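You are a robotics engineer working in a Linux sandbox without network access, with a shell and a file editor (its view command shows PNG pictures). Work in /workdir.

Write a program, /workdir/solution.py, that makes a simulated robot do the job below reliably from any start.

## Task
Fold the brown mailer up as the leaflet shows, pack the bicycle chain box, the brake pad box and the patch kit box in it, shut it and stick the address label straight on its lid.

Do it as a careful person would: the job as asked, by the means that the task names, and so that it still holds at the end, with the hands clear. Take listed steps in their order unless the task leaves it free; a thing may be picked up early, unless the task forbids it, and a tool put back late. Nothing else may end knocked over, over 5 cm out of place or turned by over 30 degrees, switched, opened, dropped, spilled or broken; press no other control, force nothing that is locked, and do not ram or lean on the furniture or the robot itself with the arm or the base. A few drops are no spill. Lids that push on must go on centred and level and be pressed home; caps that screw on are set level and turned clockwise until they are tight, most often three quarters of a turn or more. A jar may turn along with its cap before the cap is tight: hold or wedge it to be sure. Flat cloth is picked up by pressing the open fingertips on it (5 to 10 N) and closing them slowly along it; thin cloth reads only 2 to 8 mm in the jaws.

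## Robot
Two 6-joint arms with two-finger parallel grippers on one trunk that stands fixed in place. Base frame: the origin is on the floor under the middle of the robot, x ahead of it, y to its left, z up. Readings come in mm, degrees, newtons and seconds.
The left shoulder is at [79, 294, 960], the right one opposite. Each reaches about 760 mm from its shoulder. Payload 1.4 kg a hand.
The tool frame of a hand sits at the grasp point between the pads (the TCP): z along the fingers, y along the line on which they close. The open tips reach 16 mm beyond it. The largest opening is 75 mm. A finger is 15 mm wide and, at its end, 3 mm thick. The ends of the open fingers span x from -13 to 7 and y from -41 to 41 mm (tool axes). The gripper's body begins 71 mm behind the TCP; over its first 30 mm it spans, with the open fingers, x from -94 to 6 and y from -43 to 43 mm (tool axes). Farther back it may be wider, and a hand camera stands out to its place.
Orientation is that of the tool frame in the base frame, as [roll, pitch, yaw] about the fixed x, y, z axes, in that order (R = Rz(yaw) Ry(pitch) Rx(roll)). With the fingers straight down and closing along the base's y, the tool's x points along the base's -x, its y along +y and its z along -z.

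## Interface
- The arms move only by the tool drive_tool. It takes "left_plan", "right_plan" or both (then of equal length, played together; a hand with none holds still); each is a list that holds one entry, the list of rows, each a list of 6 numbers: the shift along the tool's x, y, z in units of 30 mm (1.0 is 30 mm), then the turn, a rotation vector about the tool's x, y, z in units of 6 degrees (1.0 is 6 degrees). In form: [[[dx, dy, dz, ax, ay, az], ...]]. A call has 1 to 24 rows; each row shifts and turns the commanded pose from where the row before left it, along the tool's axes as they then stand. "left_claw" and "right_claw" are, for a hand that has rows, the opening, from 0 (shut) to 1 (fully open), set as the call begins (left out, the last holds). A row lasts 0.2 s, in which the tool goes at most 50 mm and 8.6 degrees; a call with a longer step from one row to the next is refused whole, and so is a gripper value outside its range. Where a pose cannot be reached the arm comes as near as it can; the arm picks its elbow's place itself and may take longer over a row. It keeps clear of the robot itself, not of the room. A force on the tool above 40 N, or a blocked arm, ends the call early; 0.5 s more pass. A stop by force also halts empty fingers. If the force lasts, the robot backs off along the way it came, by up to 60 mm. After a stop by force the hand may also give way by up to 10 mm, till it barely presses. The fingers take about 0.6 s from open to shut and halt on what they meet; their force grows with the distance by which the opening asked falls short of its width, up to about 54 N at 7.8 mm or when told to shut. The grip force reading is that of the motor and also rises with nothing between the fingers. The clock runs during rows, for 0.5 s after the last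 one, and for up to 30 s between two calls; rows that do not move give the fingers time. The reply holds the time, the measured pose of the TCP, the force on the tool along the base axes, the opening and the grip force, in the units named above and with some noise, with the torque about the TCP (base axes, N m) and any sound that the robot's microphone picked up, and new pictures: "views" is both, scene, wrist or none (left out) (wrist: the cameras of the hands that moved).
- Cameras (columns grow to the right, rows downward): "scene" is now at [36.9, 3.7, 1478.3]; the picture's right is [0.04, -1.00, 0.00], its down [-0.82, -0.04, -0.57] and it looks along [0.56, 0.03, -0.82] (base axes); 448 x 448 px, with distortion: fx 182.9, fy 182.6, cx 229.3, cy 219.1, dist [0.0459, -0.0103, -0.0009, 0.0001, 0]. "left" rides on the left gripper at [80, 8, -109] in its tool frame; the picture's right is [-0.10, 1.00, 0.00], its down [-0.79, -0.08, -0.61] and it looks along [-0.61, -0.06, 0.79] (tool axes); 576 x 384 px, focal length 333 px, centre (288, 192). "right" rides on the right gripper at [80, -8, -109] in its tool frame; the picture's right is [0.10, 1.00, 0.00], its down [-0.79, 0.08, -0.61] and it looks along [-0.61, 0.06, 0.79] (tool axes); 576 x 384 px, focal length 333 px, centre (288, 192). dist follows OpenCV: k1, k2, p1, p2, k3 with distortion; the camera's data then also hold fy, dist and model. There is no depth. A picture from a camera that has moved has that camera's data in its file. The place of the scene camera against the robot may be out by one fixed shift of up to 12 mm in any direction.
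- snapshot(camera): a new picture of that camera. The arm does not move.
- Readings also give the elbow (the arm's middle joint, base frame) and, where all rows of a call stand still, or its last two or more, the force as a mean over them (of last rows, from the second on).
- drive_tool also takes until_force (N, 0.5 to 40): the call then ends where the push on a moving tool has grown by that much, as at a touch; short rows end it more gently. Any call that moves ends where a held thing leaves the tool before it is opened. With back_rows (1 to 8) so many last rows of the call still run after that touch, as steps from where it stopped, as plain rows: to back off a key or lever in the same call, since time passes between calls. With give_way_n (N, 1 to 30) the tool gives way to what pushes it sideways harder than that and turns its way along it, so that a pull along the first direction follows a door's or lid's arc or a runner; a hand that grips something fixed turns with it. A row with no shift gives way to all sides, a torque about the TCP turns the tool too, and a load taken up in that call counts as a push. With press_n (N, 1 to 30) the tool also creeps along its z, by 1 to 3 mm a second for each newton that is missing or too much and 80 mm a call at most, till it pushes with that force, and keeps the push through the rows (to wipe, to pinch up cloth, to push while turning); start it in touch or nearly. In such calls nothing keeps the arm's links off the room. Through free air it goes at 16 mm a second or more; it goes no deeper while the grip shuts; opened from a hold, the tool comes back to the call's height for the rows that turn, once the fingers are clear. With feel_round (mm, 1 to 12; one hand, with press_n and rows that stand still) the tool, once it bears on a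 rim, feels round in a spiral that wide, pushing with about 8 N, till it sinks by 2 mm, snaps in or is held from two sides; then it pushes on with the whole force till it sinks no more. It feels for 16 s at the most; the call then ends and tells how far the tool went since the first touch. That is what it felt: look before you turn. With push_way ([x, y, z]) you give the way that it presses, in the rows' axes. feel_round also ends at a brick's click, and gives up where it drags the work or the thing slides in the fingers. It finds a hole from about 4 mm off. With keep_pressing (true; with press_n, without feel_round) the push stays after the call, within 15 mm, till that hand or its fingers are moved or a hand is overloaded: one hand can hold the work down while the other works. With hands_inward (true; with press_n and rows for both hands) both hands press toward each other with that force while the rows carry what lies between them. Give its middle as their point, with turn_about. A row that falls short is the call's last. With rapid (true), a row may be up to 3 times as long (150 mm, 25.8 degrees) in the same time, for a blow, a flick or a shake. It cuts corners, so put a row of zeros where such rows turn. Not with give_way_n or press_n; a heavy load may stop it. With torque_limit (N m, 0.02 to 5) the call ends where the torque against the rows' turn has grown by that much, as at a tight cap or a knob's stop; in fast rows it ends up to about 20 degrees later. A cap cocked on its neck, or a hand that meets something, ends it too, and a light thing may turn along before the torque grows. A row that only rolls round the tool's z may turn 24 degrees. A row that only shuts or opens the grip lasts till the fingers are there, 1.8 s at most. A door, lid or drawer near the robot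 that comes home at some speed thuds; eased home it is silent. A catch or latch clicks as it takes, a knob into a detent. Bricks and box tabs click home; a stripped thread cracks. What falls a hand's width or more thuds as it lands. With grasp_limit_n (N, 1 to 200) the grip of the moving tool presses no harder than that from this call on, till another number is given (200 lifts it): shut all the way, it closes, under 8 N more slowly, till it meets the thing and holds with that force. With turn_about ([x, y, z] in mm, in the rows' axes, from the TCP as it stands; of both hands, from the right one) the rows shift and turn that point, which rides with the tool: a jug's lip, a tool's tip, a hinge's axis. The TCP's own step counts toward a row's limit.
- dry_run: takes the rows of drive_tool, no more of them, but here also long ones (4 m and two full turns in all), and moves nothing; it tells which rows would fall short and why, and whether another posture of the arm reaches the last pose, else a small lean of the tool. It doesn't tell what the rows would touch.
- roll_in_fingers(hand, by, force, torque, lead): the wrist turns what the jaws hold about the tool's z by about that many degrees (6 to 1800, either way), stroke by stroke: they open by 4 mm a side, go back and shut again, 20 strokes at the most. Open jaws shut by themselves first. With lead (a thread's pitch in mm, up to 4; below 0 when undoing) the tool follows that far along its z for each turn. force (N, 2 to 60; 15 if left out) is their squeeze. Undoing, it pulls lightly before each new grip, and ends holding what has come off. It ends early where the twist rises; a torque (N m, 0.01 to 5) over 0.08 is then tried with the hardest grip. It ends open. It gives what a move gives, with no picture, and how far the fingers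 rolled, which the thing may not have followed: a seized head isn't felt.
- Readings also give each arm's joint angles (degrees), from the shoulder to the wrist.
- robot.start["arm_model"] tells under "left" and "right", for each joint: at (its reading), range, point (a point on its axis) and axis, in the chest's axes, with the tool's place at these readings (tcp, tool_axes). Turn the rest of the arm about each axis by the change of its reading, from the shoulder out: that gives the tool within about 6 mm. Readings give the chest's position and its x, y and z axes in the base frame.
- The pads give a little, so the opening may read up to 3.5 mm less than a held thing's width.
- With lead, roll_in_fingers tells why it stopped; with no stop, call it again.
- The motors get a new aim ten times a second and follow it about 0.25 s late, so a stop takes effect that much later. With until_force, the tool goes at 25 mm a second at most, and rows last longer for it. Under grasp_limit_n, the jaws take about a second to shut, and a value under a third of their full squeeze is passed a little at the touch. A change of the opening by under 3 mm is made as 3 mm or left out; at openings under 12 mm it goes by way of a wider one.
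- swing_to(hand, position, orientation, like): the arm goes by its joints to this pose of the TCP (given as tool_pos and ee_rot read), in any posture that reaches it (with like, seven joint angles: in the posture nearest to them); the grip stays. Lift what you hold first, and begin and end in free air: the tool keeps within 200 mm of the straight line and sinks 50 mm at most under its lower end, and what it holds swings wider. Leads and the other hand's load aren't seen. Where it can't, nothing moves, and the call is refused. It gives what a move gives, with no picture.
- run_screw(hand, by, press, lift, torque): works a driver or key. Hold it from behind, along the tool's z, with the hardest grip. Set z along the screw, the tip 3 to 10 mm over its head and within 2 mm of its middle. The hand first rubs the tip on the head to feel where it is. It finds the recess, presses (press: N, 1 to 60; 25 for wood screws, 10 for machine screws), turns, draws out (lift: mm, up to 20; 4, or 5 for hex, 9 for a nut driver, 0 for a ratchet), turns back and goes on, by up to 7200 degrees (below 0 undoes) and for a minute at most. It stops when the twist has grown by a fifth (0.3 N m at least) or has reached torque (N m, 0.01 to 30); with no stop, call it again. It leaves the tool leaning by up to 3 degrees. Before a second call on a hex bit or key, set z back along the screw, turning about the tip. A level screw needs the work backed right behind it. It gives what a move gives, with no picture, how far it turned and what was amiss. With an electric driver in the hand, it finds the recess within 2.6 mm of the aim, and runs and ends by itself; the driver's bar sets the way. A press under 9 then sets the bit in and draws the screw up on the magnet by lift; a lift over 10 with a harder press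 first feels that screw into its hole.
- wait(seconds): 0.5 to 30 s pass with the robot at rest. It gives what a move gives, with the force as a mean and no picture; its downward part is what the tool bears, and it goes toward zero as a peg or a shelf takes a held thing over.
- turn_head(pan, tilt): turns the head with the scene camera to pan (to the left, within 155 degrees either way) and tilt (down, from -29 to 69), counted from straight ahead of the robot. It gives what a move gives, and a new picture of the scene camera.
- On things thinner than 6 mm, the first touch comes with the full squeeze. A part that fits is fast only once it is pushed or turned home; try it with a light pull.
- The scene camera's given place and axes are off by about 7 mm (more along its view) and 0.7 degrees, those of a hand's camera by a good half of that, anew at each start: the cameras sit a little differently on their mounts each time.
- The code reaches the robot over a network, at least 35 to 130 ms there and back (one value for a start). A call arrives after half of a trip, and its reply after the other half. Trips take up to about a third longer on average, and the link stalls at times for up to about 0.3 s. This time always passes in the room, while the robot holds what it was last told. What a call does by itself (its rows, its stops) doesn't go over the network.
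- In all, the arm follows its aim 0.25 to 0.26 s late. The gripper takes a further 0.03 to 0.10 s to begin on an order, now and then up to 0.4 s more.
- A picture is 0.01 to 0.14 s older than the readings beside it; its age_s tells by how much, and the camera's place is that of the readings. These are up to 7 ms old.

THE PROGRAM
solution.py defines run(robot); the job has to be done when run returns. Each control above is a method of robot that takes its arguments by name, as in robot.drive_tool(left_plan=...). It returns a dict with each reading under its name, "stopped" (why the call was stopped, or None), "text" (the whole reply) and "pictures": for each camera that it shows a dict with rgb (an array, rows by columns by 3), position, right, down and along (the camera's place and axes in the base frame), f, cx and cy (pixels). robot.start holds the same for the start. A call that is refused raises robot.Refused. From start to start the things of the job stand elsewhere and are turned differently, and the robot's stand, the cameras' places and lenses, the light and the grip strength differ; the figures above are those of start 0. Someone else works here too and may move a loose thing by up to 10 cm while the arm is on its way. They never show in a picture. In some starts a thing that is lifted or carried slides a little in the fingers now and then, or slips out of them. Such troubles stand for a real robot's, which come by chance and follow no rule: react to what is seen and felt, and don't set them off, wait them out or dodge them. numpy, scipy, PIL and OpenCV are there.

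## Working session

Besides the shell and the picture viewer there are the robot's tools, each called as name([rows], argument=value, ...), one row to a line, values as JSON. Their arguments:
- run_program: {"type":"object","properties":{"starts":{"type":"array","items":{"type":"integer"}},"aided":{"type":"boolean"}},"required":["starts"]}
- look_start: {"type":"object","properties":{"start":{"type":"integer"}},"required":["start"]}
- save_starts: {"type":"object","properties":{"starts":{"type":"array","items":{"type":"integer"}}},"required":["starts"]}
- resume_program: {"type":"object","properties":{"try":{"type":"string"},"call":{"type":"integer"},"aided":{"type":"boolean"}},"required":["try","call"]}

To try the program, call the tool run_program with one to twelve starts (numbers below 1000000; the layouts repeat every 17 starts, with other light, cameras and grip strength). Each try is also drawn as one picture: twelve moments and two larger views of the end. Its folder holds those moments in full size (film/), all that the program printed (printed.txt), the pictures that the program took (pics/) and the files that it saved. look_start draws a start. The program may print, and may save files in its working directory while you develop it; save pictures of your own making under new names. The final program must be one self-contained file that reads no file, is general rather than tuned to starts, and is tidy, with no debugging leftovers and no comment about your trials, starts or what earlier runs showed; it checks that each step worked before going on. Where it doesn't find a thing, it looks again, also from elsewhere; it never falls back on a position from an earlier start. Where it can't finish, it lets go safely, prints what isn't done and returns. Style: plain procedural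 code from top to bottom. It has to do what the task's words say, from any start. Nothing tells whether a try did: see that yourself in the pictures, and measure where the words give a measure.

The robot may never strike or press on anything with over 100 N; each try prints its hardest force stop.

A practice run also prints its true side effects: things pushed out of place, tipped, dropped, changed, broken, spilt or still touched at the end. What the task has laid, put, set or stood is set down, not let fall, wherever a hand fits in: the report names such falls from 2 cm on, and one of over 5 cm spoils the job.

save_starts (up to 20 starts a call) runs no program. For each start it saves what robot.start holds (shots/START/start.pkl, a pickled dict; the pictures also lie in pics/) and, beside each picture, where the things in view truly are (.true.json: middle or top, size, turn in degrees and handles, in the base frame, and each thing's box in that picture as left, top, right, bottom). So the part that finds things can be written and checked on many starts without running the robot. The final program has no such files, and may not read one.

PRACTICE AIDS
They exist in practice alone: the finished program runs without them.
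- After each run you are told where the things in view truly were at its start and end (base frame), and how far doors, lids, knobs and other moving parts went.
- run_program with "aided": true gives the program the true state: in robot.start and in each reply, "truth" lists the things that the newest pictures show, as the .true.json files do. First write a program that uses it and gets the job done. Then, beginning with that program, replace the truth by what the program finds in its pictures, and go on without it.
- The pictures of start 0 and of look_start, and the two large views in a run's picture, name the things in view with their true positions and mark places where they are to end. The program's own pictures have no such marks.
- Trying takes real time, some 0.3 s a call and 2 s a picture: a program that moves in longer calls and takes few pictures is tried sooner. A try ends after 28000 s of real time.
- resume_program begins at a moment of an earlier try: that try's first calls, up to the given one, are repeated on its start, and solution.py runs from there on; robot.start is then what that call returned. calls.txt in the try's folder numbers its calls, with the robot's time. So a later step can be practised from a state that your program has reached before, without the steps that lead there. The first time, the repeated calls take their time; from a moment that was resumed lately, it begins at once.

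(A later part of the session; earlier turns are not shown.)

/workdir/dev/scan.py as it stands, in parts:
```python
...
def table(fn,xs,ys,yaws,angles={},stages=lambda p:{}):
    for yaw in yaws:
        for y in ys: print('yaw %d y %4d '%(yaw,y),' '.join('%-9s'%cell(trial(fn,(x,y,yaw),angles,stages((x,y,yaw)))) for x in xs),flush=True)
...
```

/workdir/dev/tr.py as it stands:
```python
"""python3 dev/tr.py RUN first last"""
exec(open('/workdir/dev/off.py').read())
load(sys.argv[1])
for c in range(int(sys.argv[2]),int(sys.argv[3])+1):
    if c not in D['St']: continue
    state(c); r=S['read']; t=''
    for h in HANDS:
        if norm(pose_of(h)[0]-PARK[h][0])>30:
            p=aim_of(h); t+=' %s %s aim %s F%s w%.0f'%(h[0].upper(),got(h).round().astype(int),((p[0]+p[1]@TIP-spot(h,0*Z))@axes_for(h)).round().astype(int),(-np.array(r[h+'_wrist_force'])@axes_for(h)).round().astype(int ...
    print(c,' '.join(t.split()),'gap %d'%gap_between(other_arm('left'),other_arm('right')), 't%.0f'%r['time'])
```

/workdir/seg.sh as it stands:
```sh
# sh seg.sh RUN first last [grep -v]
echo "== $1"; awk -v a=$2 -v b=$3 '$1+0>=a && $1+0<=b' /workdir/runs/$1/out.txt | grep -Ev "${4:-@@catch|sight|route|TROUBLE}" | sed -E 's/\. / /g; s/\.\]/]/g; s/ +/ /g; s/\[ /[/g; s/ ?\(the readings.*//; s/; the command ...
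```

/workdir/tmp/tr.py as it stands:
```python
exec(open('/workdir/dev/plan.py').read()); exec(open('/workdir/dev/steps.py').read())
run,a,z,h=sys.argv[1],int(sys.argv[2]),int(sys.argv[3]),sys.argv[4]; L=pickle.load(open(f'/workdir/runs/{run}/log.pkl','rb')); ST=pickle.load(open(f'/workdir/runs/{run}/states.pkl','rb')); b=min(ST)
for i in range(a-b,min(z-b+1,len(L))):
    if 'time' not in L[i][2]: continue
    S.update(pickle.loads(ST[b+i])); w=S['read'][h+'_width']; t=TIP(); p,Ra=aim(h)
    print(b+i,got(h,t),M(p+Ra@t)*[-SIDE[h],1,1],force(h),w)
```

```bash
cd /workdir; W=150 sh seg.sh 086_start1 360 668 '@@catch|sight|route|TROUBLE|@under|@in ' | awk '!/look/ || ++n<4 || $1>560'; python3 dev/tr.py 086_start1 600 604; sh seg.sh 086_start5 350 486 '@@catch|sight|route|TROUBLE|@under|@in |@caught|@creased';  python3 dev/tr.py 086_start5 452 457
```

```text
== 086_start1
367 @up r [73 -2 70] [-2 1 0] w62 rfe=90 row=90 rbe=91 fw=80 B[1 0 -1] t0
371 @rolled r [70 4 50] [-2 4 -2] w40 riw=36 rwt=71 rbe=98 B[1 0 -1] t0
381 @drawn l [82 1 49] [-3 0 -17] w46 riw=27 rwt=75 lfe=92 rbe=90 lbe=93 B[2 3 -1] t0
386 @rolled r [75 6 23] [1 0 -4] w24 riw=59 rwt=99 fw=91 B[2 3 -1] t0
387 !! w 2 (right hand): the held thing left the tool
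391 @squeezed r [81 6 19] [2 -0 -2] w8 riw=111 rwt=69 lfe=77 lbe=120 B[5 4 -1] t0
392 @@push r [80 4 16] [0 -0 -11] w9 9 
393 @@push r [81 2 14] [-0 0 -13] w9 14 
394 @@push r [82 0 8] [2 -2 -14] w9 18 
395 !! heard: click
399 @squeezed r [82 3 12] [1 -1 -1] w8 riw=99 rwt=81 B[5 4 -1] t0
402 @locked r [81 2 12] [0 -0 -0] w22 B[5 4 -1] t0
410 @seated r [83 -5 57] [-1 2 -17] w0 riw=97 rwt=82 B[5 4 -1] t0
420 look 0.91 at [429 99 -93] err [-1.8 -2.5 0.1] rwt+5 riw-4 | fw=89 bw=90 lfe=77 lbe=81 rfe=89 rbe=89 row=90 rwt=82 riw=97
420 STEP folding the left side wall 
440 look 0.91 at [410 75 -91] err [-2.9 -2.8 0 ] rwt+5 riw-4 | fw=89 bw=90 lfe=77 lbe=80 rfe=89 rbe=89 row=90 rwt=82 riw=97
462 @caught l [194 -25 26] [-8 -1 -1] w51 liw=14 lwt=14 B[2 -2 0] t0
479 @creased l [138 3 6] [-3 4 -13] w18 B[3 -3 0] t0
489 look 0.94 at [409 76 -91] err [-4.1 -2 -0.2] fw-4 rwt+5 riw-4 | fw=89 bw=90 lfe=77 lbe~80 rfe=89 rbe=89 row=90 rwt=82 riw=97
507 @caught l [193 -26 29] [-8 2 -3] w50 liw=16 lwt=15 B[0 -1 0] t0
522 @creased l [138 3 6] [-2 2 -11] w18 B[2 -3 -1] t0
550 @caught l [188 -25 34] [-8 0 -3] w51 liw=26 lwt=14 B[0 -1 0] t0
565 @creased l [143 2 7] [-4 3 -12] w18 liw=14 lwt=83 low=0 B[1 -1 1] t0
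575 look 0.92 at [410 75 -92] err [-4.4 -1.4 0.3] fw-5 rwt+5 riw-4 | fw=89 bw=90 lfe=77 lbe~80 lwt~83 liw~14 rfe=89 rbe=89 row=90 rwt=82 riw=97
591 @up l [73 1 72] [-2 0 1] w62 lfe=90 low=90 lbe=90 B[0 0 0] t0
595 @rolled l [69 5 49] [-1 -0 -2] w40 liw=20 lwt=85 B[0 0 0] t0
601 @rolled l [78 4 24] [-0 2 -8] w24 liw=59 lwt=99 B[0 0 0] t0
603 !! at 40 N
617 look 0.87 at [405 59 -84] err [-2.8 -3.5 0.5] lfe-79 rwt+5 riw-4 | fw=88 bw=89 lfe=85 lbe=85 low=52 lwt=56 liw=59 rfe=89 rbe=89 row=90 rwt=82 riw=
617 STEP folding the left side wall 
630 @up l [74 -1 71] [-2 1 1] w62 lfe=90 low=90 B[2 -2 0] t0
634 @rolled l [72 2 47] [-2 0 -0] w40 low=87 lbe=89 B[2 -2 0] t0
640 @rolled l [77 5 21] [-2 -1 -1] w23 liw=83 lwt=79 low=90 B[2 -2 0] t0
641 !! ow 2 (left hand): the held thing left the tool
645 @squeezed l [84 6 20] [-0 2 -3] w8 liw=112 lwt=69 B[2 -3 1] t0
646 @@push l [83 4 18] [-1 -0 -11] w9 9 
647 !! heard: click
647 @@push l [84 2 15] [-1 -1 -14] w9 14 
650 @locked l [83 5 18] [-0 -0 -0] w22 liw=99 lwt=80 B[2 -3 1] t0
658 @seated l [82 -4 57] [-3 2 -20] w0 liw=85 lwt=94 B[2 -3 1] t0
668 look 0.93 at [403 56 -84] err [-3.9 -3 0.2] lwt-6 liw+6 rwt+5 riw-4 | fw=89 bw=89 lfe=89 lbe=89 low=90 lwt=94 liw=85 rfe=89 rbe=89 row=90 rwt=82 r
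668 STEP packing the bicycle chain box 
600 L [78 4 24] aim [82 -8 8] F[ 0 2 -8] w24 R [25 -8 3] aim [ 68 -46 -49] F[ -1 1 -14] w0 gap 8 t969
601 L [78 4 24] aim [82 -8 8] F[ 0 2 -8] w24 R [25 -8 3] aim [ 68 -46 -49] F[ -1 1 -14] w0 gap 8 t969
602 L [80 5 24] aim [83 -2 12] F[-2 4 -6] w17 R [25 -8 4] aim [ 68 -46 -49] F[ -1 0 -13] w0 gap 16 t971
603 L [83 6 25] aim [83 6 25] F[-1 1 -2] w8 R [22 -4 9] aim [22 -4 9] F[ 0 0 -2] w0 gap 17 t972
604 L [83 6 25] aim [83 6 25] F[-1 1 -1] w8 R [22 -4 9] aim [22 -4 9] F[-1 1 -1] w0 gap 17 t973
== 086_start5
351 @rolled r [77 2 18] [-2 3 -4] w25 lfe=108 fw=91 riw=66 lbe=113 rwt=94 B[1 1 0] t0
352 !! w 2 (right hand): the held thing left the tool
356 @squeezed r [84 3 18] [-0 0 -2] w8 lfe=148 riw=111 lbe=137 rwt=69 B[0 2 2] t0
357 @@push r [83 -0 15] [0 0 -9] w9 9 
358 !! heard: click
358 @@push r [84 -3 7] [0 -1 -11] w9 14 
361 @locked r [84 0 9] [-1 1 -0] w22 riw=98 rwt=81 B[0 2 2] t0
371 @seated r [84 -6 57] [0 2 -18] w0 fw=89 riw=95 rwt=84 B[-1 2 1] t0
381 look 0.96 at [406 80 -94] err [0.3 3 0 ] rwt+4 | fw=89 bw=88 lfe=86 lbe=83 rfe=89 rbe=89 row=90 rwt=84 riw=95
381 STEP folding the left side wall 
429 look 0.92 at [405 80 -94] err [-1 2.9 0 ] rwt+4 | fw=89 bw=88 lfe=86 lbe~83 lwt~90 liw~8 rfe=89 rbe=89 row=90 rwt=84 riw=95
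444 @up l [73 1 73] [-1 0 1] w62 lfe=90 low=90 B[0 0 0] t0
448 @rolled l [69 6 49] [-2 1 -0] w40 lwt=90 liw=13 lbe=90 B[0 0 0] t0
454 @rolled l [77 4 23] [-1 0 -7] w24 lwt=99 liw=59 B[0 0 0] t0
456 !! at 40 N
470 look 0.95 at [406 79 -94] err [0.4 3 0.2] lfe+12 lbe-6 lwt+11 liw-11 rwt+4 | fw=89 bw=88 lfe=89 lbe=89 low=90 lwt=70 liw=106 rfe=89 rbe=89 row=90 rwt=84 riw=95
470 STEP folding the left side wall 
478 @seated l [82 -2 58] [-1 3 -19] w0 B[1 0 0] t0
486 look 0.95 at [407 79 -94] err [0.5 3.3 -0.1] lfe+11 lbe-7 lwt+11 liw-11 rwt+4 | fw=89 bw=88 lfe=89 lbe=89 low=90 lwt=70 liw=105 rfe=89 rbe=89 row=90 rwt=84 riw=95
486 STEP packing the bicycle chain box 
452 L [74 4 26] aim [ 78 -10 14] F[ 0 0 -3] w30 R [25 -7 3] aim [ 72 -44 -49] F[ 0 1 -14] w0 gap 7 t778
453 L [77 4 23] aim [ 81 -12 8] F[-1 0 -7] w24 R [25 -6 3] aim [ 72 -44 -49] F[ 0 1 -14] w0 gap 11 t779
454 L [77 4 23] aim [ 81 -12 8] F[-1 0 -7] w24 R [25 -6 3] aim [ 72 -44 -49] F[ 0 1 -14] w0 gap 11 t779
455 L [79 5 24] aim [83 -4 12] F[ -2 4 -11] w18 R [25 -6 3] aim [ 72 -44 -49] F[ 1 -1 -13] w0 gap 15 t780
456 L [83 6 24] aim [83 6 24] F[-1 0 -3] w8 R [20 -2 8] aim [20 -2 8] F[-2 2 -2] w0 gap 15 t781
457 L [83 6 25] aim [83 6 24] F[ 0 0 -2] w8 R [21 -3 7] aim [20 -2 8] F[ 0 0 -1] w0 gap 15 t782
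```

```bash
cd /workdir
X='@@catch|route|TROUBLE|sight'; sh seg.sh 086_start14 0 130 "$X|errors"; sh seg.sh 086_start2 0 130 "$X|errors" | cut -c1-130; W=120 sh seg.sh 086_start5 486 616 "route|TROUBLE|sight"; W=120 sh seg.sh 086_start1 668 750 "route|TROUBLE|sight"
```

```text
== 086_start14
4 found [393.5 19.2 -74.4] [260 -288 662] 0.95 at [394 19 -74] err [2.5 10.2 0.6] 
84 look at label [515.1 -216.2 89.4] 0.98 err [6.1 -0.2 0.4]
85 stages [372 42 -92.5] [410 76 -91] 
85 STEP moving the bicycle chain box aside 
87 look at bicycle chain box [349.7 278.9 163.7] 0.88 err [2.7 3.9 -0.3]
87 shift bicycle chain box [349.7 278.9 -16.3] 0 [450 440 0] 
89 look at bicycle chain box [348.9 280.5 164.4] 0.85 err [1.9 5.5 0.4]
95 picked bicycle chain box 44.6 [0.1 -0 0.5] 
106 STEP moving the brake pad box aside 
108 look at brake pad box [484.9 353.9 72.4] 0.74 err [0.9 6.9 0.4]
108 shift brake pad box [484.9 353.9 -107.6] 0 [530 360 0] 
110 look at brake pad box [485.9 352.8 71.5] 0.79 err [1.9 5.8 -0.5]
116 picked brake pad box 0.00 [-9.6 -1.4 16.8] 
126 look 0.95 at [397 9 -75] err [5.8 0.2 0.1] | 
126 STEP moving the brake pad box aside 
128 look at brake pad box [504.8 347 69.6] 0.67 err [1.8 7 0.6]
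129 STEP raising the front and back walls 
CRASH [('main', 1193), ('work', 1189), ('look', 600), ('find_mailer', 533), ('require', 305)] RuntimeError('the mailer was not found')
END calls 563 sim 965.5 real 1766 cpu 95
== 086_start2
4 found [465.4 -8.1 -93.5] [350 -236 714] 0.96 at [465 -8 -93] err [0.4 9.9 0.5] 
86 look at label [357.6 431.8 88 ] 0.40 err [-241.4 745.8 -12 ]
89 look at label [281 573.8 104.6] 0.54 err [-318 887.8 4.6]
126 look at label [724.9 36.1 -3.4] 0.47 err [125.9 350.1 76.6]
128 look at label [688.8 55.5 178.7] 0.46 err [89.8 369.5 78.7]
CRASH [('run', 1253), ('main', 1193), ('prepare', 1180), ('look_at', 639), ('require', 305)] RuntimeError('the label could not be 
END calls 128 sim 208.8 real 256 cpu 24
== 086_start5
486 look 0.95 at [407 79 -94] err [0.5 3.3 -0.1] lfe+11 lbe-7 lwt+11 liw-11 rwt+4 | fw=89 bw=88 lfe=89 lbe=89 low=90 lwt
486 STEP packing the bicycle chain box 
488 look at bicycle chain box [641.9 294.1 112 ] 0.77 err [0.9 8.1 0 ]
488 pull bicycle chain box [641.9 294.1 -68 ] 
496 STEP packing the bicycle chain box 
498 look at bicycle chain box [561.9 293.9 115.5] 0.76 err [-0.1 6.9 0.5]
500 look at bicycle chain box [561 290.3 114.4] 0.79 err [-1 3.3 -0.6]
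506 picked bicycle chain box 44.8 [-0.5 1.2 2.5] 
515 @down l [-2 13 19] [1 1 -0] w45 B[0 0 0] t0
520 stowed bicycle chain box [425 75 86.7] 0.60 
521 extent [-44.8 -5.3] [50.8 41 ] 
527 look 0.80 at [407 79 -94] err [0 2.8 -0.1] lbe+5 low+38 lwt+33 liw+31 rwt+4 | fw=89 bw=88 lfe=86 lbe=85 low=52 lwt=5
527 STEP packing the brake pad box 
529 look at brake pad box [359.3 421.4 0.3] 0.85 err [-4.7 7.4 0.3]
531 look at brake pad box [428.4 422.6 90.3] 0.39 err [-16.6 -9.4 -87.7]
537 picked brake pad box 0.00 [0.4 1.8 1.5] 
540 !! m can: row 5 (row 5: the arm would meet the robot's body; short by 5.0 mm and 0.0 degrees)
547 look 0.78 at [407 79 -94] err [0.3 2.7 0 ] lbe+5 low+38 lwt+33 liw+31 rwt+4 | fw=89 bw=88 lfe=86 lbe=85 low=52 lwt=5
547 STEP packing the brake pad box 
549 look at brake pad box None 0 
551 look at brake pad box [441.1 429.3 88 ] 0.60 err [-18.9 -5.7 -90 ]
556 look at brake pad box [456.1 442.1 -1.8] 0.86 err [-3.9 7.1 0.2]
558 look at brake pad box [459.8 441.3 -1.7] 0.73 err [-0.2 6.3 0.3]
564 picked brake pad box 40.8 [-0.3 0.1 2.9] 
573 @down l [24 6 35] [-0 1 -3] w41 B[0 0 0] t0
578 stowed brake pad box [418 101 -3.4] 0.77 
579 extent [-44.3 -26.1] [-1.7 44.3] 
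585 look 0.79 at [407 79 -94] err [-0.3 2.6 -0.1] lfe+4 lbe+5 low+38 lwt+33 liw+31 rwt+4 | fw=89 bw=88 lfe=86 lbe=85 low
585 STEP packing the patch kit box 
587 look at patch kit box [482.6 -287.8 115.8] 0.79 err [-2.4 -1.8 -0.2]
589 look at patch kit box [482.7 -283.3 116.2] 0.83 err [-2.3 2.7 0.2]
595 picked patch kit box 37.2 [-2 1.7 -0.3] 
604 @down r [26 5 34] [0 -1 -0] w37 B[0 0 0] t0
609 stowed patch kit box [402.9 84.2 88.1] 0.72 
610 extent [-43.5 -24.4] [32.7 16.1] 
616 look 0.79 at [407 79 -94] err [-0.3 2.5 0 ] lfe+4 lbe+5 low+38 lwt+33 liw+31 rwt+4 | fw=89 bw=88 lfe=86 lbe=85 low=5
616 STEP folding the right wing 
== 086_start1
668 look 0.93 at [403 56 -84] err [-3.9 -3 0.2] lwt-6 liw+6 rwt+5 riw-4 | fw=89 bw=89 lfe=89 lbe=89 low=90 lwt=94 liw=85
668 STEP packing the bicycle chain box 
685 look 0.92 at [412 76 -91] err [-3.2 -2.3 0 ] lwt-6 liw+6 rwt+5 riw-4 | fw=90 bw=89 lfe=89 lbe=89 low=90 lwt=94 liw=8
687 look at bicycle chain box [540.2 321.9 150.7] 0.75 err [-2.8 0.9 -0.3]
689 look at bicycle chain box [538.1 319.8 150.7] 0.85 err [-4.9 -1.2 -0.3]
694 picked bicycle chain box 44.4 [-1.2 -1.3 -2.6] 
703 @down l [0 12 19] [1 1 0] w44 B[0 0 0] t0
708 stowed bicycle chain box [431.7 77.5 89.6] 0.68 
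709 extent [-49.8 -3.1] [45.6 42.9] 
715 look 0.94 at [413 76 -90] err [-3.4 -1.9 -0.3] lwt-6 liw+6 rwt+5 riw-4 | fw=90 bw=89 lfe=89 lbe=89 low=90 lwt=94 liw
715 STEP packing the brake pad box 
717 look at brake pad box [582.2 218.2 150.4] 0.87 err [-2.8 -0.8 -0.6]
719 look at brake pad box [583.2 217.9 151.5] 0.77 err [-1.8 -1.1 0.5]
725 picked brake pad box 40.9 [0.4 -0.1 1.2] 
734 @down l [26 6 34] [1 0 0] w41 B[0 0 0] t0
739 stowed brake pad box [418.6 102.3 1.3] 0.85 
740 extent [-48.4 -30 ] [-4.8 40.9] 
746 look 0.92 at [413 75 -90] err [-3.2 -2.6 -0.4] lwt-6 liw+6 rwt+5 riw-4 | fw=90 bw=89 lfe=89 lbe=89 low=90 lwt=94 liw
746 STEP packing the patch kit box 
748 look at patch kit box [319.6 -315.5 170.5] 0.78 err [-8.4 -6.5 0.5]
750 look at patch kit box [341.1 -319 169 ] 0.81 err [13.1 -10 -1 ]
```

```bash
cd /workdir && ls && wc -l final/*
```

```text
__pycache__
build.sh
dev
dry_all.sh
final
last.sh
mk.sh
outs.sh
pics
runs
seg.sh
shots
solution.py
start0
tmp
  107 final/a_geometry.py
  190 final/b_vision.py
  178 final/c_motion.py
  164 final/d_looking.py
  163 final/e_walls.py
  118 final/f_sides.py
   96 final/g_boxes.py
   55 final/h_lid.py
   69 final/i_label.py
   51 final/j_main.py
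 1191 total
```

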